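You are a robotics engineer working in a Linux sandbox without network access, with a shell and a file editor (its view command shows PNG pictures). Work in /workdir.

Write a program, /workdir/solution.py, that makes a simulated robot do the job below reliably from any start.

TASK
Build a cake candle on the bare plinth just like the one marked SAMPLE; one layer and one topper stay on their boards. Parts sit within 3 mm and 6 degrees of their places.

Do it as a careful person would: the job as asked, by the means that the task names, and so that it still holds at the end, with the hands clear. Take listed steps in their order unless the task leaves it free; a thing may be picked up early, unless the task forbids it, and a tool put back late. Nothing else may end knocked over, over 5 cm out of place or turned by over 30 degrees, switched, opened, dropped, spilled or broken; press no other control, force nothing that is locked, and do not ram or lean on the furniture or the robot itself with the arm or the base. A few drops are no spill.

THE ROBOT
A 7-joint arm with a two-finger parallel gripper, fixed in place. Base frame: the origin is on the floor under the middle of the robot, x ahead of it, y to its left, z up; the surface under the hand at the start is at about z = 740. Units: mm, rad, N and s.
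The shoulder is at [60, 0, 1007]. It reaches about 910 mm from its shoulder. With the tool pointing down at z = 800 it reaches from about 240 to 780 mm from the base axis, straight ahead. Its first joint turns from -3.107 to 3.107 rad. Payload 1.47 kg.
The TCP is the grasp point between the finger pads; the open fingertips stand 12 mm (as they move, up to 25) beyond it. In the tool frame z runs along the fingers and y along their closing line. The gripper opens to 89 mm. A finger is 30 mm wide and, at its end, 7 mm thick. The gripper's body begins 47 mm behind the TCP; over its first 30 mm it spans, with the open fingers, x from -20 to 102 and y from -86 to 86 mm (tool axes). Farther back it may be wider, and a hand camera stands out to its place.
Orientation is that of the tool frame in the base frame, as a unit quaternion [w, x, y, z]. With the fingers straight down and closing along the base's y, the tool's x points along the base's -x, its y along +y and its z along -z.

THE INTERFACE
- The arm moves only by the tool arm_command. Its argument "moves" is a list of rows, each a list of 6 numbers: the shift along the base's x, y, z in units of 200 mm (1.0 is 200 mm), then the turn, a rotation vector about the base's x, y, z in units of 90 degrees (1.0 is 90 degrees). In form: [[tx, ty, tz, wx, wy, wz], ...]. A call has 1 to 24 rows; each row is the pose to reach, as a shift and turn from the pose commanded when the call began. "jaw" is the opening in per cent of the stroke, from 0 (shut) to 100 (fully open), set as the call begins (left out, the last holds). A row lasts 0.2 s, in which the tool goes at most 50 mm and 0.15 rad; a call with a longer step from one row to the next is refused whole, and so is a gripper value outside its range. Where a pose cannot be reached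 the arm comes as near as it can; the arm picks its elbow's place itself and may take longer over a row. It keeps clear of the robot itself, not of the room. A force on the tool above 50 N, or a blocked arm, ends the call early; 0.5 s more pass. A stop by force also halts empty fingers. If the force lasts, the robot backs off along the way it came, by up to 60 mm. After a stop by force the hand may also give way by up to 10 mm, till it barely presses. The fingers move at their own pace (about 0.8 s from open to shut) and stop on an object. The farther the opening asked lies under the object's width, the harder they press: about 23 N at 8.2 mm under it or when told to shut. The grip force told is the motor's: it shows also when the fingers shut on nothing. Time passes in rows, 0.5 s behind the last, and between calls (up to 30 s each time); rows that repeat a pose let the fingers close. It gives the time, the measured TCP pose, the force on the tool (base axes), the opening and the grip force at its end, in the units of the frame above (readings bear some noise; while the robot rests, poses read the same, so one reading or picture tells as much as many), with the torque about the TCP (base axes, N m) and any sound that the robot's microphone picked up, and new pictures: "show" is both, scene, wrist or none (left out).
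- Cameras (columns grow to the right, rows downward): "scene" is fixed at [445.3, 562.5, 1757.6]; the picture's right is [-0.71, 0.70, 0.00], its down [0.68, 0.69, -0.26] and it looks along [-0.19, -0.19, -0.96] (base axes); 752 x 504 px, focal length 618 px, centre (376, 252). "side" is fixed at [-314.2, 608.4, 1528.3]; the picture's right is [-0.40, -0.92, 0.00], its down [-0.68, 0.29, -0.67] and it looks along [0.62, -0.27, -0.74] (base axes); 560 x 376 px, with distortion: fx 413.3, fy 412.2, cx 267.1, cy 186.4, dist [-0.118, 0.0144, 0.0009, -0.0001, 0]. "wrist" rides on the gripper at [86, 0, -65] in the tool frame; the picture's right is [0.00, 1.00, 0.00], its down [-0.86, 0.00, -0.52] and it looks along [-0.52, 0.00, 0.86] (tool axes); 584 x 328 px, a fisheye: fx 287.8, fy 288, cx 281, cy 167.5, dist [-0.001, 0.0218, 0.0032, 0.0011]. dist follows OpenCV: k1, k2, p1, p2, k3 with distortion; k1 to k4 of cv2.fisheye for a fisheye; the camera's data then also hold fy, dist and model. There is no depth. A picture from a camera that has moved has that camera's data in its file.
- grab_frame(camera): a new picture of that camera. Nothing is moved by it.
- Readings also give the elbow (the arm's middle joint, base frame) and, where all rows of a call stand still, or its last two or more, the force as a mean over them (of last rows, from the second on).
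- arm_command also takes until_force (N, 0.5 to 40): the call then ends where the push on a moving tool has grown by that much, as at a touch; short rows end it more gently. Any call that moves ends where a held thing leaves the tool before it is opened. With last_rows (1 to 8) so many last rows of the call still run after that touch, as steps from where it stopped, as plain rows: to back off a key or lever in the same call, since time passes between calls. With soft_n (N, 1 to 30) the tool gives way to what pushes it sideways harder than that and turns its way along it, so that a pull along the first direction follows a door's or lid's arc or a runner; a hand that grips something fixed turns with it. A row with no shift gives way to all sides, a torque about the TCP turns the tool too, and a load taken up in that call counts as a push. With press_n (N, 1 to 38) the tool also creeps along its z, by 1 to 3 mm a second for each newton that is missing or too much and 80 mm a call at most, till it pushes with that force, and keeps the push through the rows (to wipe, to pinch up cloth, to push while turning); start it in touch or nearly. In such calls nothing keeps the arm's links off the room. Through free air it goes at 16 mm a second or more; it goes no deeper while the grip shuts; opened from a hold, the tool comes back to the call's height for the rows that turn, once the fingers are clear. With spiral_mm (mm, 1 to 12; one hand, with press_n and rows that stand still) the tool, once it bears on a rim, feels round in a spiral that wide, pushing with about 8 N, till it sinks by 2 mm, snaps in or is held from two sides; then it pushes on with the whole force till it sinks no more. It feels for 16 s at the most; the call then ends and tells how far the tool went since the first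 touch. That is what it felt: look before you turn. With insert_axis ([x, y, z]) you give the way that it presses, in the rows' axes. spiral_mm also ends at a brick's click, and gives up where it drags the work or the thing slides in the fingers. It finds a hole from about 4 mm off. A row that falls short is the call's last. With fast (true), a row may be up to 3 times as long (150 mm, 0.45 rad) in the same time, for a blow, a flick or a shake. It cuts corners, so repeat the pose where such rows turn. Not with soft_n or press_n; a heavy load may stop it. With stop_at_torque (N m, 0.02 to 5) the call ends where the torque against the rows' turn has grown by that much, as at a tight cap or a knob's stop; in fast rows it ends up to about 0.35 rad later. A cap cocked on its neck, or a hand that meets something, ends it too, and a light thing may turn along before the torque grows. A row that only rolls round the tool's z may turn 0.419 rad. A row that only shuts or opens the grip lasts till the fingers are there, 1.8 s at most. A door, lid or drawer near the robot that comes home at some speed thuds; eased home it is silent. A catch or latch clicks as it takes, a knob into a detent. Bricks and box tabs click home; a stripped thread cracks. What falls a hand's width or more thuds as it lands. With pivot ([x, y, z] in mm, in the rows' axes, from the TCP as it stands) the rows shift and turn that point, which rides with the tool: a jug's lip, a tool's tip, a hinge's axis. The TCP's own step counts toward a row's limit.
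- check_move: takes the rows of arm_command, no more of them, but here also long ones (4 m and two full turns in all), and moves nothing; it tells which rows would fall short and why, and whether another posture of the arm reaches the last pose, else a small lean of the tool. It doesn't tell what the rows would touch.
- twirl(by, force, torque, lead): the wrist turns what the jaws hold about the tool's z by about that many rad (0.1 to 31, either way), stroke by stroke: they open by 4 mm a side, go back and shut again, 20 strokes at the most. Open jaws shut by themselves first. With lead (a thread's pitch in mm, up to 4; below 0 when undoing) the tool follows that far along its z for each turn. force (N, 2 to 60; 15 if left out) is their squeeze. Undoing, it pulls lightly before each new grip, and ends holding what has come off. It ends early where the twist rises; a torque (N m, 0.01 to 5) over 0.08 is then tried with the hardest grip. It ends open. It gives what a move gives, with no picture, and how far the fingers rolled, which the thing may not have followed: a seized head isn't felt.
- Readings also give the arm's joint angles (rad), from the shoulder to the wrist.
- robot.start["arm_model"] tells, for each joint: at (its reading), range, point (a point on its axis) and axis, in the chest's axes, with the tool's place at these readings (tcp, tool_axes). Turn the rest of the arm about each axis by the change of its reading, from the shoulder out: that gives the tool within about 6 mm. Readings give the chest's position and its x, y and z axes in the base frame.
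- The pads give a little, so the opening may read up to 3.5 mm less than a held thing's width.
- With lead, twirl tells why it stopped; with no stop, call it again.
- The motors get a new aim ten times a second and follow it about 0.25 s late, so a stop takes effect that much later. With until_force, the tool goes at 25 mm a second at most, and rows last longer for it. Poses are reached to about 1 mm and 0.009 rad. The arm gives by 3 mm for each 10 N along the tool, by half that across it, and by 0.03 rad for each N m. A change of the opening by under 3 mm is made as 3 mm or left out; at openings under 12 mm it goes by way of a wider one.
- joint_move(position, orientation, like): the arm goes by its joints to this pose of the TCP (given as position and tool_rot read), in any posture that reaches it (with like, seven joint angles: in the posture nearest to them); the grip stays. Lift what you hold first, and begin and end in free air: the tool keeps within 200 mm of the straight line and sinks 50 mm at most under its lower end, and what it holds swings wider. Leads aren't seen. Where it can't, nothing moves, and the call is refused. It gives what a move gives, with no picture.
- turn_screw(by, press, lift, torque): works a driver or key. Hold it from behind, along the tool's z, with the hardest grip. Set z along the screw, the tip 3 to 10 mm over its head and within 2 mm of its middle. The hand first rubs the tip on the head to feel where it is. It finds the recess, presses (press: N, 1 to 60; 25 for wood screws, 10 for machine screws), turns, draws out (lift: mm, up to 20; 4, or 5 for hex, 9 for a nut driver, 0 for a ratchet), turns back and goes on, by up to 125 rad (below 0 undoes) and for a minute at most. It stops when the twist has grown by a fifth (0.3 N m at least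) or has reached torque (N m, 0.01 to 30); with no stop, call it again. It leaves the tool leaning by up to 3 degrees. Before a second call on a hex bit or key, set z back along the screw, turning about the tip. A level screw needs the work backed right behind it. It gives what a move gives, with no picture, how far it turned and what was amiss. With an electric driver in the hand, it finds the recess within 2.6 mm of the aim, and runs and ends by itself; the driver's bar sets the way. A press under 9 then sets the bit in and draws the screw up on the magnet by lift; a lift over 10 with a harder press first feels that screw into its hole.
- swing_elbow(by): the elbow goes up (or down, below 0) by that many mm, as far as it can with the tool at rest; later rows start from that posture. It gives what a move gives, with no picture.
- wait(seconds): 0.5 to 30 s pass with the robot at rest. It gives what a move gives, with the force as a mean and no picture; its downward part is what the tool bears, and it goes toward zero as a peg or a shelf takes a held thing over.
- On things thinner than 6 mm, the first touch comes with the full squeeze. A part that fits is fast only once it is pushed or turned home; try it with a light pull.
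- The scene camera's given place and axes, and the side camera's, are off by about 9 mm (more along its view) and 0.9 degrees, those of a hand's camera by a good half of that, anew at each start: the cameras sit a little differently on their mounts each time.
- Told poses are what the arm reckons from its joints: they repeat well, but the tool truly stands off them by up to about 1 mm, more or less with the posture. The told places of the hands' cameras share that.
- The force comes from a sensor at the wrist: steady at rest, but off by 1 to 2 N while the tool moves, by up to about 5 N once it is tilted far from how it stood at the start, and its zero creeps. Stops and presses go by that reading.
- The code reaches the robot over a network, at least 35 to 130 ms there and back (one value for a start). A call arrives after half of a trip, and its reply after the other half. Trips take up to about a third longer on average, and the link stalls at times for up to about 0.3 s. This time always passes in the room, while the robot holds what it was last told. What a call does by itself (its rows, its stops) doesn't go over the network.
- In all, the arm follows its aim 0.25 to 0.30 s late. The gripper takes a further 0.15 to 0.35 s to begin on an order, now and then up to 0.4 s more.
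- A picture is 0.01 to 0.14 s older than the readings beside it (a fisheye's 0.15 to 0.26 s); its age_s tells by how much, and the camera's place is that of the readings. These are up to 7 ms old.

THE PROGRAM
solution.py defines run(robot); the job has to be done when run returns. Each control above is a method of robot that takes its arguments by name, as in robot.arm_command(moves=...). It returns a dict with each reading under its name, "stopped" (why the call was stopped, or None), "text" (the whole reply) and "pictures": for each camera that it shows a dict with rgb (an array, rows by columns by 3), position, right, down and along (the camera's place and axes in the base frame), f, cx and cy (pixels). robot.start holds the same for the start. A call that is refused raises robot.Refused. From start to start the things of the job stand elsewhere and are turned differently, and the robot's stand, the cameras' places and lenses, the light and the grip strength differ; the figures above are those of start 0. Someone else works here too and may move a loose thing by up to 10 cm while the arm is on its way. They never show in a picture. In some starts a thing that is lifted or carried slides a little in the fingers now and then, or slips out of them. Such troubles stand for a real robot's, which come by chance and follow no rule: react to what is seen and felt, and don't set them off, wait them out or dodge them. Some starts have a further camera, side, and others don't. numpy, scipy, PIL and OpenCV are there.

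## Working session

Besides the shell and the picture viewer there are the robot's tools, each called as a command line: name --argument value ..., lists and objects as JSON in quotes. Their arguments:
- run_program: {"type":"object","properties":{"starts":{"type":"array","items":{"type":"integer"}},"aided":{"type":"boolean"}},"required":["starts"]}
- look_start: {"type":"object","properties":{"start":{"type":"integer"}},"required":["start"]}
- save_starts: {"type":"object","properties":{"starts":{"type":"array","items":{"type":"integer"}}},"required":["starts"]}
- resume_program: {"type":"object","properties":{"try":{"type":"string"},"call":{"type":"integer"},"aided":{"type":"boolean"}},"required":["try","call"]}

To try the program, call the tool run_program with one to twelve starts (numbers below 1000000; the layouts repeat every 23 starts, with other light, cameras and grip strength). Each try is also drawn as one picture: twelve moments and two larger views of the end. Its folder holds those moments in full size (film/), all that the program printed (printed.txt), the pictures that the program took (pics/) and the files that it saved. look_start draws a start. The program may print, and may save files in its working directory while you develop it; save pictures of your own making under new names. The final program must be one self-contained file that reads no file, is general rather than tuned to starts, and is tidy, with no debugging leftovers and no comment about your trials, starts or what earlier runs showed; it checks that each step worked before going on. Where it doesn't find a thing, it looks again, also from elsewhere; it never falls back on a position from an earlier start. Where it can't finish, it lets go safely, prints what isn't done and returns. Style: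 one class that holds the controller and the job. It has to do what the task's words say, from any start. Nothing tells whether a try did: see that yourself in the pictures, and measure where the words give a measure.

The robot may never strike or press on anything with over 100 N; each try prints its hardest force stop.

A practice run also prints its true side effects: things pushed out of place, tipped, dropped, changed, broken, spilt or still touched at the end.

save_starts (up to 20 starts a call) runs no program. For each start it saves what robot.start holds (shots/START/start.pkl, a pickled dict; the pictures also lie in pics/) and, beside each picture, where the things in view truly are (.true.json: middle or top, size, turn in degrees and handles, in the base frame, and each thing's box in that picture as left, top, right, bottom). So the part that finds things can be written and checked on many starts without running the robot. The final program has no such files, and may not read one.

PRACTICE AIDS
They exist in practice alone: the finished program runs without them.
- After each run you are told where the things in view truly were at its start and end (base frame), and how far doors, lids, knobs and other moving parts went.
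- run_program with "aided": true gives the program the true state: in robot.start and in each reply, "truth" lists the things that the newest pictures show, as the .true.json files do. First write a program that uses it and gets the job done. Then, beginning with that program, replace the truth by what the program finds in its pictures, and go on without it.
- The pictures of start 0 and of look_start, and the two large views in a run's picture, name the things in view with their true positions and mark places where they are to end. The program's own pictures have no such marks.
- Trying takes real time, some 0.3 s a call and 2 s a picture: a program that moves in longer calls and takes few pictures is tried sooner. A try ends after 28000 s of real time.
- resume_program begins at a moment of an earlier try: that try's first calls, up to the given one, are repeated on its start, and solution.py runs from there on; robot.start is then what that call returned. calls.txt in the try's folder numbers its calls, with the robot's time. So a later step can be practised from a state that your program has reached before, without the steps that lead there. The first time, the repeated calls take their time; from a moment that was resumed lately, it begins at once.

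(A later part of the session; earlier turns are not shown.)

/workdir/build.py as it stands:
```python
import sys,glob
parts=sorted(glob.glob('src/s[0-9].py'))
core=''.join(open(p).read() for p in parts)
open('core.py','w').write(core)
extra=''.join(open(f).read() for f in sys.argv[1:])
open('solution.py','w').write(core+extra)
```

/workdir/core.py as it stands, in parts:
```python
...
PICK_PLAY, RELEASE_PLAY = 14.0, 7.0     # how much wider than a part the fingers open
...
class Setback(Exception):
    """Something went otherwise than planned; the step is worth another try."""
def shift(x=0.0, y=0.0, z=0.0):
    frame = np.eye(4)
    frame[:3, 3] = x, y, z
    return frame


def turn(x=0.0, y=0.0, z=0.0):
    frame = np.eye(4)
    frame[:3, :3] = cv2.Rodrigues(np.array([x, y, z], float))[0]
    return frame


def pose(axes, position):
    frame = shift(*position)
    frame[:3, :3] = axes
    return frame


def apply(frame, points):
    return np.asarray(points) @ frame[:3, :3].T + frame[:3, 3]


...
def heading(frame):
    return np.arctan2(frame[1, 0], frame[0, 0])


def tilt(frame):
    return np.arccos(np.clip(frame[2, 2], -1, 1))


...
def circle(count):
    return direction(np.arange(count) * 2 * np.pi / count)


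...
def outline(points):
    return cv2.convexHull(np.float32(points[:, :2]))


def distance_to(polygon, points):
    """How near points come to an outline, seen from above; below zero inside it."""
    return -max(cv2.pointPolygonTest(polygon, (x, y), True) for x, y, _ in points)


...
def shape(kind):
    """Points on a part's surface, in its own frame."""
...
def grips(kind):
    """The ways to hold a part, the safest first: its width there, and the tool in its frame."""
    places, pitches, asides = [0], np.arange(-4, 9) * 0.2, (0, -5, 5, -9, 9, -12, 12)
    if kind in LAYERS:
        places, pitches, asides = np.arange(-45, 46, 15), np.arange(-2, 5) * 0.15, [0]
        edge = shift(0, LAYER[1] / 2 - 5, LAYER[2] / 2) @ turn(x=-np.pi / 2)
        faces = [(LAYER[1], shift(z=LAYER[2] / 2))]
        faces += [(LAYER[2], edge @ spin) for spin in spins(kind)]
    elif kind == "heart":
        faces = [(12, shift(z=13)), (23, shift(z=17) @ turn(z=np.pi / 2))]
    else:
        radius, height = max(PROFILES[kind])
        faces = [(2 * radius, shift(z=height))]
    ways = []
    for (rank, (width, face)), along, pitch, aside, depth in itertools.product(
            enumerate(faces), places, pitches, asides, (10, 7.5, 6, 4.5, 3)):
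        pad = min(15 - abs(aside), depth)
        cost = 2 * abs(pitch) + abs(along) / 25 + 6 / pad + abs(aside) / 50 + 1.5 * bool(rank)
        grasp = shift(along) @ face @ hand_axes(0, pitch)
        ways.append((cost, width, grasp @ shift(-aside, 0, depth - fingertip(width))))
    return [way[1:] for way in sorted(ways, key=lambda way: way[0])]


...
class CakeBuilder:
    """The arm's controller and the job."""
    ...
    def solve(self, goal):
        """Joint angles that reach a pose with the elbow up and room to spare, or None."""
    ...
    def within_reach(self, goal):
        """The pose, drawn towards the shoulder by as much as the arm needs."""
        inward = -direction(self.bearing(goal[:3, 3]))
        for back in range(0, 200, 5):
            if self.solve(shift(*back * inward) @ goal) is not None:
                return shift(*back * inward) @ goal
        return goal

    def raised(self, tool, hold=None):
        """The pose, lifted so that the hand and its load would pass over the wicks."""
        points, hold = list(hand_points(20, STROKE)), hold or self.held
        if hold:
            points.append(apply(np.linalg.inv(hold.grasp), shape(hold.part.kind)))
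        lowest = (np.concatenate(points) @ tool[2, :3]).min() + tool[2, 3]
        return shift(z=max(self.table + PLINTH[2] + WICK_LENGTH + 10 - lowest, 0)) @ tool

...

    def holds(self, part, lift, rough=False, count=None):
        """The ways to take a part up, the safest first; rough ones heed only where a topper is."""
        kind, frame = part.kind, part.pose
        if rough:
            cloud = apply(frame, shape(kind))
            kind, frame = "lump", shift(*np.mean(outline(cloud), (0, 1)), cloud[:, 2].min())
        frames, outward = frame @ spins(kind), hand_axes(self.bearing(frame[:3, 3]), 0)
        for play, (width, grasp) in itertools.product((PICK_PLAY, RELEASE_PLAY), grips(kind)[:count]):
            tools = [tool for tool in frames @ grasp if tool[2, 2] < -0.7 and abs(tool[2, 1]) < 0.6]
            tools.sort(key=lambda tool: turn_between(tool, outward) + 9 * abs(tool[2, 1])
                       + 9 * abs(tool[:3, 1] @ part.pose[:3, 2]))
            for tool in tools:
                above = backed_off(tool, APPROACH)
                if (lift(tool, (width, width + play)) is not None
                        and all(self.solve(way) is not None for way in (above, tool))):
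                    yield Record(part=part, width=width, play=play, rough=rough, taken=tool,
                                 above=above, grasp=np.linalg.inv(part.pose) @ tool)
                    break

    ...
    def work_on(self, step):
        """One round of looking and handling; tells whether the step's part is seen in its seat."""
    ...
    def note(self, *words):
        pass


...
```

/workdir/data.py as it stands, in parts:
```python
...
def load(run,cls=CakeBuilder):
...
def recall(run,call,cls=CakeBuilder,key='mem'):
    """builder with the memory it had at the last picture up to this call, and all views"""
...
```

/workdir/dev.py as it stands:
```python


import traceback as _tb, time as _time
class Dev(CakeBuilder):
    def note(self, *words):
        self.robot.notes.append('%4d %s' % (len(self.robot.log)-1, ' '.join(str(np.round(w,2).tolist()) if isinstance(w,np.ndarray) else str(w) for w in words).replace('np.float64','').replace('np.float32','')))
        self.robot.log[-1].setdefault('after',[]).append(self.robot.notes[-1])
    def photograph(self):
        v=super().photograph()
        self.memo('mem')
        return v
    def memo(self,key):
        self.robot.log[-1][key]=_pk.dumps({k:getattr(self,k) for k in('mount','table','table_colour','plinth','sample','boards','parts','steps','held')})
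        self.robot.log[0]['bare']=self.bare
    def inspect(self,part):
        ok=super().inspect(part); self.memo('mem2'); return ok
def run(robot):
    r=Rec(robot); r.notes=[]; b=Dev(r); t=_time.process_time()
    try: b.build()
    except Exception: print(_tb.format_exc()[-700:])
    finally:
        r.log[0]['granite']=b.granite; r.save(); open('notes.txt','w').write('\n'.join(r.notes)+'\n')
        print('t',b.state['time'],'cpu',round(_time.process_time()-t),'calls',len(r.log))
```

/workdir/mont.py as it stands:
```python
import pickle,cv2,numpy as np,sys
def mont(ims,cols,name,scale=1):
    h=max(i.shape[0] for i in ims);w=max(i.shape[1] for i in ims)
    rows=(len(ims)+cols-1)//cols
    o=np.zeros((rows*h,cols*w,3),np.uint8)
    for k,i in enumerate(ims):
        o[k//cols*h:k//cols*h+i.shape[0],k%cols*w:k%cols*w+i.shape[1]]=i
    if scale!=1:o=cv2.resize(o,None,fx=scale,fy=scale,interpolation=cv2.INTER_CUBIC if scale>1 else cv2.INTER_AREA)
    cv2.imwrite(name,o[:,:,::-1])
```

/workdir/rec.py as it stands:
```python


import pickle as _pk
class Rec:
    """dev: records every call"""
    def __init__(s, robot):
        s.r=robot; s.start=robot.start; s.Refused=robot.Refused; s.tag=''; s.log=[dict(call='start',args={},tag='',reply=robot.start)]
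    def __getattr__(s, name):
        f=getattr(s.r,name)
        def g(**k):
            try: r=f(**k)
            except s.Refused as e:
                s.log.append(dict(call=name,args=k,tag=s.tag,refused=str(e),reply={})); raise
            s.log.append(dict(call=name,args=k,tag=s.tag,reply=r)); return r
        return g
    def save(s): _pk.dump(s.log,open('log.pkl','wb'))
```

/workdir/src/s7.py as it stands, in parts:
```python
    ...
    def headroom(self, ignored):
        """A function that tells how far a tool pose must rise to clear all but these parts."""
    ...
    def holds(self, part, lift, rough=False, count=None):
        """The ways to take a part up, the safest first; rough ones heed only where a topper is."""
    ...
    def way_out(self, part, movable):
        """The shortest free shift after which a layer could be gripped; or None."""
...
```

run_program --starts '[211,218,219,221,224,227]'

```text
start 211: the program ran to its end; ended at 436 s after 214 calls; force stops 0; side effects: none; picture: runs/020_start211/film.png
truly, at the start (base frame, mm): cake plinth middle [493.0, 521.0, 791.0], turned 33.0 degrees; brown wax layer middle [700.0, 385.0, 758.0], turned -49.0 degrees; pink wax layer middle [579.0, 280.0, 758.0], turned -49.0 degrees; yellow wax layer middle [217.0, 655.0, 758.0], turned -56.0 degrees; cream wax layer middle [639.0, 333.0, 758.0], turned -49.0 degrees; white wax layer middle [284.0, 700.0, 758.0], turned -56.0 degrees; cream swirl middle [163.0, 618.0, 761.0], turned -56.0 degrees; cream swirl middle [529.0, 237.0, 761.0], turned -49.0 degrees; wax macaron middle [563.0, 198.0, 756.0], turned -49.0 degrees; wax heart middle [495.0, 276.0, 759.0], turned -49.0 degrees; wax strawberry middle [133.0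, 661.0, 759.0], turned -56.0 degrees; wax blueberry middle [192.0, 575.0, 756.0], turned -56.0 degrees
truly, at the end (base frame, mm): cake plinth middle [493.0, 521.0, 791.0], turned 33.0 degrees; brown wax layer middle [700.0, 385.0, 758.0], turned -49.0 degrees; pink wax layer middle [579.0, 280.0, 758.0], turned -49.0 degrees; yellow wax layer middle [217.0, 655.0, 758.0], turned -56.0 degrees; cream wax layer middle [639.0, 333.0, 758.0], turned -49.0 degrees; white wax layer middle [284.0, 700.0, 758.0], turned -56.0 degrees; cream swirl middle [163.0, 618.0, 761.0], turned -56.0 degrees; cream swirl middle [529.0, 237.0, 761.0], turned -49.0 degrees; wax macaron middle [563.0, 198.0, 756.0], turned -49.0 degrees; wax heart middle [495.0, 276.0, 759.0], turned -49.0 degrees; wax strawberry middle [133.0, 661.0, 759.0], turned -56.0 degrees; macaron layer board middle [614.0, 311.0, 751.0], turned -49.0 degrees; sample cake candle middle [646.0, 623.0, 791.0], turned -38.0 degrees; red chime candle middle [950.0, 83.0, 778.0], turned -45.0 degrees; brass candle cup middle [911.0, 44.0, 756.0], turned -45.0 degrees; toadstool deck middle [1038.0, 140.0, 768.0], turned -45.0 degrees
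The sample, from the bottom up: brown, pink, yellow, cream, white, heart, strawberry, macaron
Setback: the brown part cannot be gripped.
Setback: the brown part cannot be gripped.
Setback: the brown part cannot be gripped.
Setback: the brown part cannot be gripped.
Setback: the brown part cannot be gripped.
Setback: the brown part cannot be gripped.
Setback: the brown part cannot be gripped.
Setback: the brown part cannot be gripped.
Setback: the brown part cannot be gripped.
Setback: the brown part cannot be gripped.
Setback: the brown part cannot be gripped.
Setback: the brown part cannot be gripped.
Not done: these parts are not in place: brown, pink, yellow, cream, white, heart, strawberry, macaron, swirl, swirl.
t 436.0 cpu 156 calls 215

start 218: the program ran to its end; ended at 405 s after 210 calls; force stops 0; side effects: none; picture: runs/020_start218/film.png
truly, at the start (base frame, mm): cake plinth middle [438.0, 579.0, 791.0], turned -21.0 degrees; brown wax layer middle [741.0, 399.0, 758.0], turned -66.0 degrees; pink wax layer middle [594.0, 334.0, 758.0], turned -66.0 degrees; yellow wax layer middle [183.0, 647.0, 758.0], turned -53.0 degrees; cream wax layer middle [667.0, 367.0, 758.0], turned -66.0 degrees; white wax layer middle [247.0, 694.0, 758.0], turned -53.0 degrees; cream swirl middle [130.0, 607.0, 761.0], turned -53.0 degrees; cream swirl middle [534.0, 307.0, 761.0], turned -66.0 degrees; wax macaron middle [555.0, 260.0, 756.0], turned -66.0 degrees; wax heart middle [513.0, 355.0, 759.0], turned -66.0 degrees; wax strawberry middle [99.0, 649.0, 759.0], turned -53.0 degrees
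truly, at the end (base frame, mm): cake plinth middle [438.0, 579.0, 791.0], turned -21.0 degrees; brown wax layer middle [741.0, 399.0, 758.0], turned -66.0 degrees; pink wax layer middle [594.0, 334.0, 758.0], turned -66.0 degrees; yellow wax layer middle [183.0, 647.0, 758.0], turned -53.0 degrees; cream wax layer middle [667.0, 367.0, 758.0], turned -66.0 degrees; white wax layer middle [247.0, 694.0, 758.0], turned -53.0 degrees; cream swirl middle [130.0, 607.0, 761.0], turned -53.0 degrees; cream swirl middle [534.0, 307.0, 761.0], turned -66.0 degrees; wax macaron middle [555.0, 260.0, 756.0], turned -66.0 degrees; wax heart middle [513.0, 355.0, 759.0], turned -66.0 degrees; wax strawberry middle [99.0, 649.0, 759.0], turned -53.0 degrees; macaron layer board middle [636.0, 353.0, 751.0], turned -66.0 degrees; sample cake candle middle [574.0, 676.0, 791.0], turned -58.0 degrees; red chime candle middle [950.0, 83.0, 778.0], turned -45.0 degrees; brass candle cup middle [911.0, 44.0, 756.0], turned -45.0 degrees; toadstool deck middle [1038.0, 140.0, 768.0], turned -45.0 degrees
The sample, from the bottom up: brown, pink, yellow, cream, white, heart, strawberry, macaron
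Setback: the brown part cannot be gripped.
Setback: the brown part cannot be gripped.
Setback: the brown part cannot be gripped.
Setback: the brown part cannot be gripped.
Setback: the brown part cannot be gripped.
Setback: the brown part cannot be gripped.
Setback: the brown part cannot be gripped.
Setback: the brown part cannot be gripped.
Setback: the brown part cannot be gripped.
Setback: the brown part cannot be gripped.
Setback: the brown part cannot be gripped.
Setback: the brown part cannot be gripped.
Not done: these parts are not in place: brown, pink, yellow, cream, white, heart, strawberry, macaron, swirl, swirl.
t 405.2 cpu 151 calls 211

start 219: the program ran to its end; ended at 444 s after 219 calls; force stops 0; side effects: none; picture: runs/020_start219/film.png
truly, at the start (base frame, mm): cake plinth middle [396.0, 515.0, 791.0], turned -41.0 degrees; brown wax layer middle [734.0, 426.0, 758.0], turned -48.0 degrees; pink wax layer middle [615.0, 319.0, 758.0], turned -48.0 degrees; yellow wax layer middle [188.0, 616.0, 758.0], turned -47.0 degrees; cream wax layer middle [675.0, 373.0, 758.0], turned -48.0 degrees; white wax layer middle [246.0, 671.0, 758.0], turned -47.0 degrees; cream swirl middle [140.0, 570.0, 761.0], turned -47.0 degrees; cream swirl middle [566.0, 275.0, 761.0], turned -48.0 degrees; wax macaron middle [601.0, 236.0, 756.0], turned -48.0 degrees; wax heart middle [531.0, 314.0, 759.0], turned -48.0 degrees; wax strawberry middle [105.0, 608.0, 759.0], turned -47.0 degrees
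truly, at the end (base frame, mm): cake plinth middle [396.0, 515.0, 791.0], turned -41.0 degrees; brown wax layer middle [734.0, 426.0, 758.0], turned -48.0 degrees; pink wax layer middle [615.0, 319.0, 758.0], turned -48.0 degrees; yellow wax layer middle [188.0, 616.0, 758.0], turned -47.0 degrees; cream wax layer middle [675.0, 373.0, 758.0], turned -48.0 degrees; white wax layer middle [246.0, 671.0, 758.0], turned -47.0 degrees; cream swirl middle [140.0, 570.0, 761.0], turned -47.0 degrees; cream swirl middle [566.0, 275.0, 761.0], turned -48.0 degrees; wax macaron middle [601.0, 236.0, 756.0], turned -48.0 degrees; wax heart middle [531.0, 314.0, 759.0], turned -48.0 degrees; wax strawberry middle [105.0, 608.0, 759.0], turned -47.0 degrees; macaron layer board middle [649.0, 350.0, 751.0], turned -48.0 degrees; sample cake candle middle [543.0, 664.0, 791.0], turned -24.0 degrees; red chime candle middle [950.0, 83.0, 778.0], turned -45.0 degrees; brass candle cup middle [911.0, 44.0, 756.0], turned -45.0 degrees; toadstool deck middle [1038.0, 140.0, 768.0], turned -45.0 degrees
The sample, from the bottom up: brown, pink, yellow, cream, white, heart, strawberry, macaron
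Setback: the brown part cannot be gripped.
Setback: the brown part cannot be gripped.
Setback: the brown part cannot be gripped.
Setback: the brown part cannot be gripped.
Setback: the brown part cannot be gripped.
Setback: the brown part cannot be gripped.
Setback: the brown part cannot be gripped.
Setback: the brown part cannot be gripped.
Setback: the brown part cannot be gripped.
Setback: the brown part cannot be gripped.
Setback: the brown part cannot be gripped.
Setback: the brown part cannot be gripped.
Not done: these parts are not in place: brown, pink, yellow, cream, white, heart, strawberry, macaron, swirl, swirl.
t 444.4 cpu 157 calls 220

start 221: the program ran to its end; ended at 454 s after 217 calls; force stops 0; side effects: none; picture: runs/020_start221/film.png
truly, at the start (base frame, mm): cake plinth middle [442.0, 394.0, 791.0], turned -49.0 degrees; brown wax layer middle [752.0, 330.0, 758.0], turned -60.0 degrees; pink wax layer middle [614.0, 249.0, 758.0], turned -60.0 degrees; yellow wax layer middle [222.0, 535.0, 758.0], turned -44.0 degrees; cream wax layer middle [683.0, 289.0, 758.0], turned -60.0 degrees; white wax layer middle [277.0, 593.0, 758.0], turned -44.0 degrees; cream swirl middle [176.0, 487.0, 761.0], turned -44.0 degrees; cream swirl middle [557.0, 216.0, 761.0], turned -60.0 degrees; wax macaron middle [583.0, 171.0, 756.0], turned -60.0 degrees; wax heart middle [531.0, 261.0, 759.0], turned -60.0 degrees; wax strawberry middle [139.0, 523.0, 759.0], turned -44.0 degrees
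truly, at the end (base frame, mm): cake plinth middle [442.0, 394.0, 791.0], turned -49.0 degrees; brown wax layer middle [752.0, 330.0, 758.0], turned -60.0 degrees; pink wax layer middle [614.0, 249.0, 758.0], turned -60.0 degrees; yellow wax layer middle [222.0, 535.0, 758.0], turned -44.0 degrees; cream wax layer middle [683.0, 289.0, 758.0], turned -60.0 degrees; white wax layer middle [277.0, 593.0, 758.0], turned -44.0 degrees; cream swirl middle [176.0, 487.0, 761.0], turned -44.0 degrees; cream swirl middle [557.0, 216.0, 761.0], turned -60.0 degrees; wax macaron middle [583.0, 171.0, 756.0], turned -60.0 degrees; wax heart middle [531.0, 261.0, 759.0], turned -60.0 degrees; wax strawberry middle [139.0, 523.0, 759.0], turned -44.0 degrees; macaron layer board middle [654.0, 272.0, 751.0], turned -60.0 degrees; sample cake candle middle [606.0, 611.0, 791.0], turned -16.0 degrees; red chime candle middle [950.0, 13.0, 778.0], turned -45.0 degrees; brass candle cup middle [911.0, -27.0, 756.0], turned -45.0 degrees; toadstool deck middle [1038.0, 69.0, 768.0], turned -45.0 degrees
The sample, from the bottom up: brown, pink, yellow, cream, white, heart, strawberry, macaron
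Setback: the brown part cannot be gripped.
Setback: the brown part cannot be gripped.
Setback: the brown part cannot be gripped.
Setback: the brown part cannot be gripped.
Setback: the brown part cannot be gripped.
Setback: the brown part cannot be gripped.
Setback: the brown part cannot be gripped.
Setback: the brown part cannot be gripped.
Setback: the brown part cannot be gripped.
Setback: the brown part cannot be gripped.
Setback: the brown part cannot be gripped.
Setback: the brown part cannot be gripped.
Not done: these parts are not in place: brown, pink, yellow, cream, white, heart, strawberry, macaron, swirl, swirl.
t 454.1 cpu 156 calls 218

start 224: the program ran to its end; ended at 431 s after 213 calls; force stops 0; side effects: none; picture: runs/020_start224/film.png
truly, at the start (base frame, mm): cake plinth middle [418.0, 517.0, 791.0], turned -47.0 degrees; brown wax layer middle [723.0, 425.0, 758.0], turned -46.0 degrees; pink wax layer middle [607.0, 315.0, 758.0], turned -46.0 degrees; yellow wax layer middle [256.0, 660.0, 758.0], turned -46.0 degrees; cream wax layer middle [665.0, 370.0, 758.0], turned -46.0 degrees; white wax layer middle [314.0, 716.0, 758.0], turned -46.0 degrees; cream swirl middle [209.0, 615.0, 761.0], turned -46.0 degrees; cream swirl middle [560.0, 269.0, 761.0], turned -46.0 degrees; wax macaron middle [595.0, 231.0, 756.0], turned -46.0 degrees; wax heart middle [501.0, 241.0, 756.0], turned -54.0 degrees; wax strawberry middle [173.0, 653.0, 759.0], turned -46.0 degrees; macaron layer board middle [640.0, 346.0, 751.0], turned -46.0 degrees; wax blueberry middle [245.0, 577.0, 756.0], turned -46.0 degrees; sample cake candle middle [572.0, 632.0, 791.0], turned -35.0 degrees
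truly, at the end (base frame, mm): cake plinth middle [418.0, 517.0, 791.0], turned -47.0 degrees; brown wax layer middle [723.0, 425.0, 758.0], turned -46.0 degrees; pink wax layer middle [607.0, 315.0, 758.0], turned -46.0 degrees; yellow wax layer middle [256.0, 660.0, 758.0], turned -46.0 degrees; cream wax layer middle [665.0, 370.0, 758.0], turned -46.0 degrees; white wax layer middle [314.0, 716.0, 758.0], turned -46.0 degrees; cream swirl middle [209.0, 615.0, 761.0], turned -46.0 degrees; cream swirl middle [560.0, 269.0, 761.0], turned -46.0 degrees; wax macaron middle [595.0, 231.0, 756.0], turned -46.0 degrees; wax heart middle [501.0, 241.0, 756.0], turned -54.0 degrees; wax strawberry middle [173.0, 653.0, 759.0], turned -46.0 degrees; macaron layer board middle [640.0, 346.0, 751.0], turned -46.0 degrees; sample cake candle middle [572.0, 632.0, 791.0], turned -35.0 degrees
The sample, from the bottom up: brown, pink, yellow, cream, white, heart, strawberry, macaron
Setback: the brown part cannot be gripped.
Setback: the brown part cannot be gripped.
Setback: the brown part cannot be gripped.
Setback: the brown part cannot be gripped.
Setback: the brown part cannot be gripped.
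Setback: the brown part cannot be gripped.
Setback: the brown part cannot be gripped.
Setback: the brown part cannot be gripped.
Setback: the brown part cannot be gripped.
Setback: the brown part cannot be gripped.
Setback: the brown part cannot be gripped.
Setback: the brown part cannot be gripped.
Not done: these parts are not in place: brown, pink, yellow, cream, white, heart, strawberry, macaron, swirl, swirl.
t 430.6 cpu 156 calls 214

start 227: the program ran to its end; ended at 594 s after 296 calls; force stops 0; side effects: none; picture: runs/020_start227/film.png
truly, at the start (base frame, mm): cake plinth middle [425.0, 519.0, 791.0], turned 19.0 degrees; brown wax layer middle [610.0, 455.0, 758.0], turned -44.0 degrees; pink wax layer middle [499.0, 340.0, 758.0], turned -44.0 degrees; yellow wax layer middle [183.0, 680.0, 758.0], turned -33.0 degrees; cream wax layer middle [555.0, 398.0, 758.0], turned -44.0 degrees; white wax layer middle [227.0, 747.0, 758.0], turned -33.0 degrees; cream swirl middle [147.0, 624.0, 761.0], turned -33.0 degrees; cream swirl middle [454.0, 292.0, 761.0], turned -44.0 degrees; wax macaron middle [491.0, 256.0, 756.0], turned -44.0 degrees; wax heart middle [416.0, 328.0, 759.0], turned -44.0 degrees; wax strawberry middle [103.0, 653.0, 759.0], turned -33.0 degrees; wax blueberry middle [190.0, 596.0, 756.0], turned -33.0 degrees
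truly, at the end (base frame, mm): cake plinth middle [425.0, 519.0, 791.0], turned 19.0 degrees; brown wax layer middle [425.0, 519.0, 762.0], turned 19.0 degrees; pink wax layer middle [425.0, 519.0, 774.0], turned 19.0 degrees; yellow wax layer middle [425.0, 519.0, 786.0], turned 19.0 degrees; cream wax layer middle [425.0, 519.0, 798.0], turned 20.0 degrees; white wax layer middle [227.0, 747.0, 758.0], turned -33.0 degrees; cream swirl middle [147.0, 624.0, 761.0], turned -33.0 degrees; cream swirl middle [454.0, 292.0, 761.0], turned -44.0 degrees; wax macaron middle [491.0, 256.0, 756.0], turned -44.0 degrees; wax heart middle [416.0, 328.0, 759.0], turned -44.0 degrees; wax strawberry middle [103.0, 653.0, 759.0], turned -33.0 degrees; strawberry layer board middle [208.0, 718.0, 751.0], turned -33.0 degrees; green wax layer middle [271.0, 813.0, 758.0], turned -33.0 degrees; wax blueberry middle [190.0, 596.0, 756.0], turned -33.0 degrees; sample cake candle middle [537.0, 727.0, 791.0], turned -62.0 degrees
The sample, from the bottom up: brown, pink, yellow, cream, white, heart, strawberry, macaron
Setback: the white part cannot be gripped.
Setback: the white part cannot be gripped.
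Setback: the white part cannot be gripped.
Setback: the white part cannot be gripped.
Setback: the white part cannot be gripped.
Setback: the white part cannot be gripped.
Setback: the white part cannot be gripped.
Setback: the white part cannot be gripped.
Setback: the white part cannot be gripped.
Setback: the white part cannot be gripped.
Setback: the white part cannot be gripped.
Setback: the white part cannot be gripped.
Not done: these parts are not in place: white, heart, strawberry, macaron, swirl, swirl.
t 593.5 cpu 161 calls 297
```

```bash
cd /workdir && cat > t26.py <<'E'
from data import *
import sys
for run in ('020_start211','020_start227'):
    L=pickle.load(open(f'runs/{run}/log.pkl','rb'))
    call=max(i for i,e in enumerate(L) if 'mem2' in e)
    b,V,L=recall(run,call,key='mem2')
    st=[s for s in b.steps if not s.done][0]; p=[p for p in b.parts if p.kind==st.kind][0]
    print(run,p.pose[:3,3],b.table,[x[:3,3] for x in b.boards])
    part=p; movable=[]
    relief, lift = b.relief(2, [part, *movable]), b.headroom([part, *movable])
    points, table = apply(part.pose, shape(part.kind)[::3]), outline(b.bare.data)
    passable = np.maximum(relief(points), points[:, 2].min() + 3)
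    flat = shift(*points.mean(0)[:2]) @ turn(z=heading(part.pose))
    for out in apply(turn(z=heading(flat)), circle(16)):
        row=''
        for length in range(15,160,10):
            swept = points + np.arange(length, 0, -5)[:, None, None] * out
            ok=np.all(relief(swept) <= passable); way=out*length
            ground = relief(apply(shift(*way) @ flat, shape(part.kind)))
            moved = Record(kind=part.kind, pose=shift(*way[:2], ground.max()) @ flat)
            a=np.mean(ground > ground.max() - 1) > 0.8; c=distance_to(table, [moved.pose[:3, 3]]) < 0
            row+='x' if not ok else 'g' if not a else 't' if not c else 'h' if not next(b.holds(moved, lift, count=12), None) else 'O'
        print(out,row)
E
python3 t26.py; grep -n "def slide_in" -A45 src_v1/s7.py
```

```text
020_start211 [699.78 386.11 752.41] 740.413132889118 [array([613.72, 312.1 , 740.41]), array([256.22, 682.1 , 740.41])]
[ 0.65 -0.76  0.  ] hhhgggggggggggh
[ 0.89 -0.45  0.  ] hhggggggggggggg
[ 1.   -0.08  0.  ] hggggggghhhhhhh
[0.95 0.31 0.  ] hggggghhhhhhhhh
[0.76 0.65 0.  ] hgggghhhhhhhhhh
[0.45 0.89 0.  ] hggggghhhhhhhhh
[0.08 1.   0.  ] hhggggggxxxxxxx
[-0.31  0.95  0.  ] hhgggggggggggxx
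[-0.65  0.76  0.  ] hhhhgggggggxxxx
[-0.89  0.45  0.  ] hhhhggxxxxxxxxx
[-1.    0.08  0.  ] hhhxxxxxxxxxxxx
[-0.95 -0.31  0.  ] hhxxxxxxxxxxxxx
[-0.76 -0.65  0.  ] hhxxxxxxxxxxxxx
[-0.45 -0.89  0.  ] hhxxxxxxxxxxxxx
[-0.08 -1.    0.  ] hhhxxxxxxxxxxxx
[ 0.31 -0.95  0.  ] hhhhggxxxxxxxxx
020_start227 [226.82 746.23 752.76] 740.7592673294212 [array([531.37, 373.99, 740.76]), array([208.87, 718.99, 740.76])]
[-0.84  0.55  0.  ] hhhhggggggggggg
[-0.98  0.18  0.  ] hhhhggggggggggg
[-0.98 -0.21  0.  ] hhhhhgggggggggx
[-0.83 -0.56  0.  ] hhhhhhhhhhgxxxx
[-0.55 -0.84  0.  ] hhhhhhhhhhxxxxx
[-0.18 -0.98  0.  ] hhhhhhhhhhhxxxx
[ 0.21 -0.98  0.  ] hhhhhgggggggggx
[ 0.56 -0.83  0.  ] hhhhggggggggggg
[ 0.84 -0.55  0.  ] hhhgggggggggggh
[ 0.98 -0.18  0.  ] hhhhggxxxxxxxxx
[0.98 0.21 0.  ] hhhxxxxxxxxxxxx
[0.83 0.56 0.  ] hhxxxxxxxxxxxxx
[0.55 0.84 0.  ] hhxxxxxxxxxxxxx
[0.18 0.98 0.  ] hhxxxxxxxxxxxxx
[-0.21  0.98  0.  ] hhhxxxxxxxxxxxx
[-0.56  0.83  0.  ] hhhhggxxxxxxxxx
177:    def slide_in(self, part, away, way):
178-        """Hooks the open fingers behind a layer and draws it so far towards the arm."""
179-        opening, lift = 60, self.headroom(None)
180-        for pitch, behind in itertools.product(np.arange(0.3, 0.75, 0.05), range(28, 42, 2)):
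181-            hook = hand_axes(np.arctan2(away[1], away[0]), pitch) @ shift(15, 0, -fingertip(opening))
182-            hook = shift(*part.pose[:3, 3] + behind * away + 4 * UP) @ hook
183-            above = shift(z=APPROACH) @ hook
184-            if (lift(shift(*-1.5 * away) @ hook, (opening,)) is not None
185-                    and all(self.solve(goal) is not None for goal in (above, hook))):
186-                break
187-        else:
188-            raise Setback(f"the {part.kind} part is out of reach")
189-        self.note("hook", round(pitch, 2), behind, way)
190-        self.travel(above, opening)
191-        if self.move(hook, pace=8, until_force=TOUCH) > 3:
192-            raise Setback(f"something is in the way behind the {part.kind} part")
193-        play = behind - LAYER[1] / 2 - 8 * np.tan(pitch)
194-        short = self.move(shift(*-(way + play) * away) @ hook, pace=8, until_force=TOUCH)
195-        part.pose = shift(*(short - way) * away) @ part.pose
196-        self.move(shift(*4 * away + 15 * UP) @ self.tool, settle=0)
197-
198-    def let_go(self):
199-        """Puts what the hand holds back where it was taken, and lifts the hand clear."""
200-        if self.held:
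201-            self.travel(self.held.above)
202-            self.lower(self.held.taken)
203-            self.release()
204-        self.rise()
205-
```

```bash
cd /workdir && sed -i 's/movable=\[\]/movable=b.needed(p)/' t26.py && cat >> t26.py <<'E'
    print(b.way_out(p,movable), [(q.kind) for q in b.parts], [q.kind for q in movable])
    for w,g in grips(p.kind)[:14]: print(w,g[:3,3],round(np.pi-tilt(g),2),end=' | ')
E
python3 t26.py; grep -n "def make_room\|def bring" -A32 src_v1/s7.py | head -60; tail -12 runs/020_start211/notes.txt
```

```text
020_start211 [699.78 386.11 752.41] 740.413132889118 [array([613.72, 312.1 , 740.41]), array([256.22, 682.1 , 740.41])]
[ 0.65 -0.76  0.  ] hhhgggggggggggh
[ 0.89 -0.45  0.  ] hhggggggggggggg
[ 1.   -0.08  0.  ] hggggggghhhhhhh
[0.95 0.31 0.  ] hggggghhhhhhhhh
[0.76 0.65 0.  ] hgggghhhhhhhhhh
[0.45 0.89 0.  ] hggggghhhhhhhhh
[0.08 1.   0.  ] hhggggggxxxxxxx
[-0.31  0.95  0.  ] hhgggggggggggxx
[-0.65  0.76  0.  ] hhhhgggggggxxxx
[-0.89  0.45  0.  ] hhhhggggggggxxx
[-1.    0.08  0.  ] hhhhhgggggggggg
[-0.95 -0.31  0.  ] hhhhhhhhhhhgggg
[-0.76 -0.65  0.  ] hhhhhhhhhhhhhhh
[-0.45 -0.89  0.  ] hhhhhhhhhhhgggg
[-0.08 -1.    0.  ] hhhhhgggggggggg
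[ 0.31 -0.95  0.  ] hhhhggggggggggg
None ['brown', 'pink', 'yellow', 'cream', 'white', 'green', 'heart', 'strawberry', 'macaron', 'blueberry', 'swirl', 'swirl'] ['pink', 'yellow', 'cream', 'white', 'heart', 'strawberry', 'macaron', 'swirl', 'swirl']
50.0 [ 0.    0.   18.59] 0.0 | 50.0 [ 0.    0.   21.09] 0.0 | 50.0 [ 1.88  0.   18.45] 0.15 | 50.0 [-1.88  0.   18.45] 0.15 | 50.0 [ 0.    0.   22.59] 0.0 | 50.0 [ 2.26  0.   20.92] 0.15 | 50.0 [-2.26  0.   20.92] 0.15 | 50.0 [-15.     0.    18.59] 0.0 | 50.0 [ 3.72  0.   18.03] 0.3 | 50.0 [-3.72  0.   18.03] 0.3 | 50.0 [15.    0.   18.59] 0.0 | 50.0 [ 2.48  0.   22.41] 0.15 | 50.0 [-2.48  0.   22.41] 0.15 | 50.0 [ 0.    0.   24.09] 0.0 | 020_start227 [226.82 746.23 752.76] 740.7592673294212 [array([531.37, 373.99, 740.76]), array([208.87, 718.99, 740.76])]
[-0.84  0.55  0.  ] hhhhggggggggggg
[-0.98  0.18  0.  ] hhhhggggggggggg
[-0.98 -0.21  0.  ] hhhhhgggggggggg
[-0.83 -0.56  0.  ] hhhhhhhhhhggggg
[-0.55 -0.84  0.  ] hhhhhhhhhhxxxxx
[-0.18 -0.98  0.  ] hhhhhhhhhhhxxxx
[ 0.21 -0.98  0.  ] hhhhhgggggggggx
[ 0.56 -0.83  0.  ] hhhhggggggggggg
[ 0.84 -0.55  0.  ] hhhgggggggggggh
[ 0.98 -0.18  0.  ] hhhhggxxxxxxxxx
[0.98 0.21 0.  ] hhhxxxxxxxxxxxx
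[0.83 0.56 0.  ] hhxxxxxxxxxxxxx
[0.55 0.84 0.  ] hhxxxxxxxxxxxxx
[0.18 0.98 0.  ] hhxxxxxxxxxxxxx
[-0.21  0.98  0.  ] hhhxxxxxxxxxxxx
[-0.56  0.83  0.  ] hhhhggxxxxxxxxx
None ['white', 'green', 'heart', 'strawberry', 'macaron', 'blueberry', 'swirl', 'swirl'] ['heart', 'strawberry', 'macaron', 'swirl', 'swirl']
50.0 [ 0.    0.   18.59] 0.0 | 50.0 [ 0.    0.   21.09] 0.0 | 50.0 [ 1.88  0.   18.45] 0.15 | 50.0 [-1.88  0.   18.45] 0.15 | 50.0 [ 0.    0.   22.59] 0.0 | 50.0 [ 2.26  0.   20.92] 0.15 | 50.0 [-2.26  0.   20.92] 0.15 | 50.0 [-15.     0.    18.59] 0.0 | 50.0 [ 3.72  0.   18.03] 0.3 | 50.0 [-3.72  0.   18.03] 0.3 | 50.0 [15.    0.   18.59] 0.0 | 50.0 [ 2.48  0.   22.41] 0.15 | 50.0 [-2.48  0.   22.41] 0.15 | 50.0 [ 0.    0.   24.09] 0.0 | 164:    def make_room(self, part):
165-        """Sets aside what hems a part in, or slides a layer that is too far away into reach."""
166-        outward = direction(self.bearing(part.pose[:3, 3]))
167-        away, way = part.pose[:3, 1] * np.sign(part.pose[:3, 1] @ outward), 0
168-        while part.kind in LAYERS and way < 150 and self.solve(
169-                shift(*(8 - way) * away + 70 * UP) @ part.pose @ turn(x=np.pi)) is None:
170-            way += 5
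171-        cloud = apply(part.pose, shape(part.kind))
172-        if not self.clear(np.r_[cloud, cloud - way * away], part):
173-            if not way:
174-                raise Setback(f"the {part.kind} part cannot be gripped")
175-            self.slide_in(part, away, way)
176-
177-    def slide_in(self, part, away, way):
178-        """Hooks the open fingers behind a layer and draws it so far towards the arm."""
179-        opening, lift = 60, self.headroom(None)
180-        for pitch, behind in itertools.product(np.arange(0.3, 0.75, 0.05), range(28, 42, 2)):
181-            hook = hand_axes(np.arctan2(away[1], away[0]), pitch) @ shift(15, 0, -fingertip(opening))
182-            hook = shift(*part.pose[:3, 3] + behind * away + 4 * UP) @ hook
183-            above = shift(z=APPROACH) @ hook
184-            if (lift(shift(*-1.5 * away) @ hook, (opening,)) is not None
185-                    and all(self.solve(goal) is not None for goal in (above, hook))):
186-                break
187-        else:
188-            raise Setback(f"the {part.kind} part is out of reach")
189-        self.note("hook", round(pitch, 2), behind, way)
190-        self.travel(above, opening)
191-        if self.move(hook, pace=8, until_force=TOUCH) > 3:
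192-            raise Setback(f"something is in the way behind the {part.kind} part")
193-        play = behind - LAYER[1] / 2 - 8 * np.tan(pitch)
194-        short = self.move(shift(*-(way + play) * away) @ hook, pace=8, until_force=TOUCH)
195-        part.pose = shift(*(short - way) * away) @ part.pose
196-        self.move(shift(*4 * away + 15 * UP) @ self.tool, settle=0)
 182 measured brown 0.47 ((0.42), (0.47), 55) [682.5, 416.5, 703.6]
 182 measured brown 0.49 ((0.44), (0.49), 56) [659.7, 409.7, 687.7]
 182 seat brown [100.5, -226.4, -4.0, 82.1]
 210 measured brown 0.82 ((0.82), (0.83), 1) [699.6, 386.2, 751.6]
 210 measured brown 0.82 ((0.82), (0.83), 1) [699.6, 386.2, 751.6]
 210 measured brown 0.46 ((0.46), (0.48), 39) [725.1, 360.3, 660.9]
 210 measured brown 0.51 ((0.51), (0.5), 45) [677.7, 411.9, 670.1]
 210 seat brown [99.4, -226.6, -4.0, 81.9]
 214 measured brown 0.8 ((0.8), (0.83), 11) [699.8, 386.1, 753.0]
 214 measured brown 0.8 ((0.8), (0.83), 12) [699.8, 386.1, 753.0]
 214 measured brown 0.52 ((0.52), (0.52), 29) [682.5, 379.7, 705.8]
 214 seat brown [99.5, -226.8, -4.0, 82.4]
```

```bash
cd /workdir && python3 - <<'E'
import re
s=open('src/s0.py').read()
s=s.replace('''    """The ways to hold a part, the safest first: its width there, and the tool in its frame."""''','''    """The ways to hold a part, the safest first: the risk, its width, and the tool in its frame."""''')
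s=s.replace('''        cost = 2 * abs(pitch)''','''        risk = 2 * abs(pitch)''').replace('''        ways.append((cost, width,''','''        ways.append((risk, width,''')
s=s.replace('''    return [way[1:] for way in sorted(ways, key=lambda way: way[0])]''','''    return sorted(ways, key=lambda way: way[0])''')
open('src/s0.py','w').write(s)
s=open('src/s7.py').read()
s=s.replace("def holds(self, part, lift, rough=False, count=None):","def holds(self, part, lift, rough=False, risk=np.inf):")
s=s.replace('''        for play, (width, grasp) in itertools.product((PICK_PLAY, RELEASE_PLAY), grips(kind)[:count]):''','''        ways = [way[1:] for way in grips(kind) if way[0] < risk]
        for play, (width, grasp) in itertools.product((PICK_PLAY, RELEASE_PLAY), ways):''')
s=s.replace("count=12","risk=1.4")
open('src/s7.py','w').write(s)
E
python3 build.py
cat > dry.py <<'E'
from data import *
import core
class Dry(CakeBuilder):
    _t=None; verbose=True
    @property
    def tool(s): return CakeBuilder.tool.fget(s) if s._t is None else s._t
    def travel(s,goal,opening=None):
        if s.solve(s.within_reach(s.raised(goal))) is None or s.solve(goal) is None: raise Setback('unreachable')
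        s._t=goal
    def move(s,*g,**o): s._t=g[-1]; return 0
    def command(s,p,**o): s._t=p[-1]
    def set_opening(s,o): s.state=dict(s.state,gripper_width=s._w if o==0 else o)
    def plan(s,*a):
        h=super().plan(*a)
        if h: s._w=h.width
        return h
    def still_there(s,p): return True
    def inspect(s,p): return True
    def watch_plinth(s,g): pass
    def lower(s,goal,slide=0,force=0): s._t=goal; return 0
    def rise(s): pass
    def take_stock(s,w=None): raise Setback('stock')
    def drag(s,part,way):
        super().drag(part,way)
        P=apply(part.pose,shape(part.kind)); c=P.mean(0); part.pose=shift(*c[:2])@turn(z=heading(part.pose))
        part.pose[2,3]=s.relief(0,[part])(apply(part.pose,shape(part.kind))).max()
    def dry(s,steps=None,tries=6):
        s.held=None
        for st in steps or [x for x in s.steps if not x.done]:
            for k in range(tries):
                try:
                    if s.work_on(st): break
                except Setback as e: s.note('SETBACK',e); return False
            else: s.note('LOOP'); return False
        return True
def quiet(b):
    b.notes=[]
    b.note=lambda *w: b.notes.append(' '.join(map(str,w))) if w[0] not in('seat','lowered') else None
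E
cat > t27.py <<'E'
from dry import *
for run in sorted(glob.glob('runs/020_*')):
    L=pickle.load(open(f'{run}/log.pkl','rb'))
    call=max(i for i,e in enumerate(L) if 'mem2' in e)
    b,V,L=recall(run[5:],call,Dry,key='mem2'); quiet(b); t=time.time()
    st=[s for s in b.steps if not s.done][0]
    print(run,b.dry([st]),round(time.time()-t,1),' | '.join(b.notes))
E
python3 t27.py
```

```text
runs/020_start211 True 5.5 pick cream [-0.  -0.  24.1] 0.0  | aside cream [400. 380. 765.] 0.0 | drag brown [-43. -14.   0.] 0.15 | pick brown [ 0.   0.  24.1] 0.0 
runs/020_start218 True 4.8 pick cream [-0.   0.  24.1] 0.0  | aside cream [640. 140. 765.] 0.0 | drag brown [-78. -35.   0.] 0.3 | pick brown [ 0.   0.  24.1] 0.0 
runs/020_start219 True 5.9 pick cream [-15.   -0.   24.1] 0.0  | aside cream [432. 293. 764.] 0.0 | drag brown [-90. -31.   0.] 0.45 | pick brown [-0.  -0.  24.1] 0.0 
runs/020_start221 True 5.4 pick cream [-0.   0.  24.1] 0.0  | aside cream [460. 200. 764.] 0.0 | drag brown [-56. -32.   0.] 0.3 | pick brown [-0.   0.  24.1] 0.0 
runs/020_start224 True 5.5 pick cream [-0.   0.  24.1] 0.0  | aside cream [700. 140. 765.] 0.0 | drag brown [-79. -31.   0.] 0.3 | pick brown [-0.   0.  24.1] 0.0 
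runs/020_start227 True 2.3 drag white [-36. -54.   0.] 0.3 | pick white [-0.   0.  24.1] 0.0 
```

```bash
cd /workdir && python3 build.py rec.py dev.py && echo built
```

```text
built
```

run_program --starts '[211,218,219,227]'

```text
start 211: the program ran to its end; ended at 728 s after 423 calls; force stops 0; side effects: none; picture: runs/021_start211/film.png
truly, at the start (base frame, mm): cake plinth middle [493.0, 521.0, 791.0], turned 33.0 degrees; brown wax layer middle [700.0, 385.0, 758.0], turned -49.0 degrees; pink wax layer middle [579.0, 280.0, 758.0], turned -49.0 degrees; yellow wax layer middle [217.0, 655.0, 758.0], turned -56.0 degrees; cream wax layer middle [639.0, 333.0, 758.0], turned -49.0 degrees; white wax layer middle [284.0, 700.0, 758.0], turned -56.0 degrees; cream swirl middle [163.0, 618.0, 761.0], turned -56.0 degrees; cream swirl middle [529.0, 237.0, 761.0], turned -49.0 degrees; wax macaron middle [563.0, 198.0, 756.0], turned -49.0 degrees; wax heart middle [495.0, 276.0, 759.0], turned -49.0 degrees; wax strawberry middle [133.0, 661.0, 759.0], turned -56.0 degrees; wax blueberry middle [192.0, 575.0, 756.0], turned -56.0 degrees
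truly, at the end (base frame, mm): cake plinth middle [493.0, 521.0, 791.0], turned 33.0 degrees; brown wax layer middle [493.0, 521.0, 762.0], turned -147.0 degrees; pink wax layer middle [493.0, 522.0, 774.0], turned 33.0 degrees; yellow wax layer middle [493.0, 522.0, 786.0], turned -147.0 degrees; cream wax layer middle [494.0, 521.0, 798.0], turned -146.0 degrees; white wax layer middle [493.0, 521.0, 810.0], turned -148.0 degrees; cream swirl middle [515.0, 536.0, 825.0], turned -96.0 degrees; cream swirl middle [472.0, 507.0, 825.0], turned -44.0 degrees; wax macaron middle [449.0, 494.0, 820.0], turned -115.0 degrees; wax heart middle [493.0, 521.0, 823.0], turned 32.0 degrees; wax strawberry middle [537.0, 550.0, 823.0], turned 6.0 degrees; sample cake candle middle [646.0, 623.0, 791.0], turned -38.0 degrees; green wax layer middle [350.0, 744.0, 758.0], turned -56.0 degrees; strawberry layer board middle [255.0, 680.0, 751.0], turned -56.0 degrees; wax blueberry middle [192.0, 574.0, 756.0], turned -56.0 degrees; macaron layer board middle [613.0, 310.0, 751.0], turned -49.0 degrees
The sample, from the bottom up: brown, pink, yellow, cream, white, heart, strawberry, macaron
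Setback: the hand could not rise.
Setback: the white part slipped out of the fingers.
Setback: the hand could not rise.
Setback: the white part slipped out of the fingers.
Setback: the white part slipped out of the fingers.
Setback: the macaron part slipped out of the fingers.
Setback: the hand could not rise.
Setback: the swirl part slipped out of the fingers.
The cake candle is finished.
t 727.9 cpu 83 calls 424

start 218: the program ran to its end; ended at 487 s after 289 calls; force stops 0; side effects: none; picture: runs/021_start218/film.png
truly, at the start (base frame, mm): cake plinth middle [438.0, 579.0, 791.0], turned -21.0 degrees; brown wax layer middle [741.0, 399.0, 758.0], turned -66.0 degrees; pink wax layer middle [594.0, 334.0, 758.0], turned -66.0 degrees; yellow wax layer middle [183.0, 647.0, 758.0], turned -53.0 degrees; cream wax layer middle [667.0, 367.0, 758.0], turned -66.0 degrees; white wax layer middle [247.0, 694.0, 758.0], turned -53.0 degrees; cream swirl middle [130.0, 607.0, 761.0], turned -53.0 degrees; cream swirl middle [534.0, 307.0, 761.0], turned -66.0 degrees; wax macaron middle [555.0, 260.0, 756.0], turned -66.0 degrees; wax heart middle [513.0, 355.0, 759.0], turned -66.0 degrees; wax strawberry middle [99.0, 649.0, 759.0], turned -53.0 degrees
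truly, at the end (base frame, mm): cake plinth middle [438.0, 579.0, 791.0], turned -21.0 degrees; brown wax layer middle [439.0, 579.0, 762.0], turned -21.0 degrees; pink wax layer middle [439.0, 580.0, 774.0], turned -21.0 degrees; yellow wax layer middle [438.0, 580.0, 786.0], turned -21.0 degrees; cream wax layer middle [439.0, 579.0, 798.0], turned -21.0 degrees; white wax layer middle [438.0, 580.0, 810.0], turned -22.0 degrees; cream swirl middle [462.0, 570.0, 825.0], turned -14.0 degrees; cream swirl middle [414.0, 588.0, 825.0], turned -118.0 degrees; wax macaron middle [389.0, 599.0, 820.0], turned -88.0 degrees; wax heart middle [437.0, 580.0, 823.0], turned -21.0 degrees; wax strawberry middle [486.0, 561.0, 823.0], turned -14.0 degrees; green wax layer middle [311.0, 742.0, 758.0], turned -53.0 degrees; strawberry layer board middle [220.0, 674.0, 751.0], turned -53.0 degrees; wax blueberry middle [161.0, 565.0, 756.0], turned -53.0 degrees; sample cake candle middle [574.0, 676.0, 791.0], turned -58.0 degrees; macaron layer board middle [636.0, 353.0, 751.0], turned -66.0 degrees
The sample, from the bottom up: brown, pink, yellow, cream, white, heart, strawberry, macaron
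Setback: the hand could not rise.
The cake candle is finished.
t 486.9 cpu 46 calls 290

start 219: the program ran to its end; ended at 676 s after 385 calls; force stops 0; side effects: none; picture: runs/021_start219/film.png
truly, at the start (base frame, mm): cake plinth middle [396.0, 515.0, 791.0], turned -41.0 degrees; brown wax layer middle [734.0, 426.0, 758.0], turned -48.0 degrees; pink wax layer middle [615.0, 319.0, 758.0], turned -48.0 degrees; yellow wax layer middle [188.0, 616.0, 758.0], turned -47.0 degrees; cream wax layer middle [675.0, 373.0, 758.0], turned -48.0 degrees; white wax layer middle [246.0, 671.0, 758.0], turned -47.0 degrees; cream swirl middle [140.0, 570.0, 761.0], turned -47.0 degrees; cream swirl middle [566.0, 275.0, 761.0], turned -48.0 degrees; wax macaron middle [601.0, 236.0, 756.0], turned -48.0 degrees; wax heart middle [531.0, 314.0, 759.0], turned -48.0 degrees; wax strawberry middle [105.0, 608.0, 759.0], turned -47.0 degrees
truly, at the end (base frame, mm): cake plinth middle [412.0, 566.0, 791.0], turned -34.0 degrees; brown wax layer middle [413.0, 566.0, 762.0], turned -34.0 degrees; pink wax layer middle [412.0, 566.0, 774.0], turned -34.0 degrees; yellow wax layer middle [412.0, 566.0, 786.0], turned -34.0 degrees; cream wax layer middle [412.0, 566.0, 798.0], turned -34.0 degrees; white wax layer middle [412.0, 566.0, 810.0], turned -35.0 degrees; cream swirl middle [433.0, 551.0, 825.0], turned 26.0 degrees; cream swirl middle [390.0, 580.0, 825.0], turned -110.0 degrees; wax macaron middle [369.0, 596.0, 820.0], turned -97.0 degrees; wax heart middle [411.0, 566.0, 823.0], turned -35.0 degrees; wax strawberry middle [454.0, 536.0, 823.0], turned -20.0 degrees; strawberry layer board middle [222.0, 647.0, 751.0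], turned -47.0 degrees; wax blueberry middle [176.0, 533.0, 756.0], turned -46.0 degrees; green wax layer middle [304.0, 726.0, 758.0], turned -47.0 degrees; sample cake candle middle [543.0, 664.0, 791.0], turned -24.0 degrees
Setback: the plinth was not found.
The sample, from the bottom up: brown, pink, yellow, cream, white, heart, strawberry, macaron
Setback: the hand could not rise.
The cake candle is finished.
t 676.0 cpu 74 calls 386

start 227: the program ran to its end; ended at 489 s after 282 calls; force stops 0; side effects: none; picture: runs/021_start227/film.png
truly, at the start (base frame, mm): cake plinth middle [425.0, 519.0, 791.0], turned 19.0 degrees; brown wax layer middle [610.0, 455.0, 758.0], turned -44.0 degrees; pink wax layer middle [499.0, 340.0, 758.0], turned -44.0 degrees; yellow wax layer middle [183.0, 680.0, 758.0], turned -33.0 degrees; cream wax layer middle [555.0, 398.0, 758.0], turned -44.0 degrees; white wax layer middle [227.0, 747.0, 758.0], turned -33.0 degrees; cream swirl middle [147.0, 624.0, 761.0], turned -33.0 degrees; cream swirl middle [454.0, 292.0, 761.0], turned -44.0 degrees; wax macaron middle [491.0, 256.0, 756.0], turned -44.0 degrees; wax heart middle [416.0, 328.0, 759.0], turned -44.0 degrees; wax strawberry middle [103.0, 653.0, 759.0], turned -33.0 degrees; wax blueberry middle [190.0, 596.0, 756.0], turned -33.0 degrees
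truly, at the end (base frame, mm): cake plinth middle [425.0, 519.0, 791.0], turned 19.0 degrees; brown wax layer middle [424.0, 519.0, 762.0], turned 19.0 degrees; pink wax layer middle [424.0, 519.0, 774.0], turned 19.0 degrees; yellow wax layer middle [425.0, 519.0, 786.0], turned 19.0 degrees; cream wax layer middle [425.0, 519.0, 798.0], turned 19.0 degrees; white wax layer middle [425.0, 519.0, 810.0], turned 19.0 degrees; cream swirl middle [401.0, 511.0, 825.0], turned -91.0 degrees; cream swirl middle [450.0, 528.0, 825.0], turned -53.0 degrees; wax macaron middle [376.0, 502.0, 820.0], turned -41.0 degrees; wax heart middle [425.0, 520.0, 823.0], turned 20.0 degrees; wax strawberry middle [474.0, 537.0, 823.0], turned -70.0 degrees; wax blueberry middle [190.0, 596.0, 756.0], turned -33.0 degrees; macaron layer board middle [531.0, 373.0, 751.0], turned -44.0 degrees; sample cake candle middle [537.0, 727.0, 791.0], turned -62.0 degrees; strawberry layer board middle [208.0, 718.0, 751.0], turned -33.0 degrees; green wax layer middle [270.0, 813.0, 758.0], turned -33.0 degrees
The sample, from the bottom up: brown, pink, yellow, cream, white, heart, strawberry, macaron
Setback: the hand could not rise.
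The cake candle is finished.
t 489.1 cpu 46 calls 283
```

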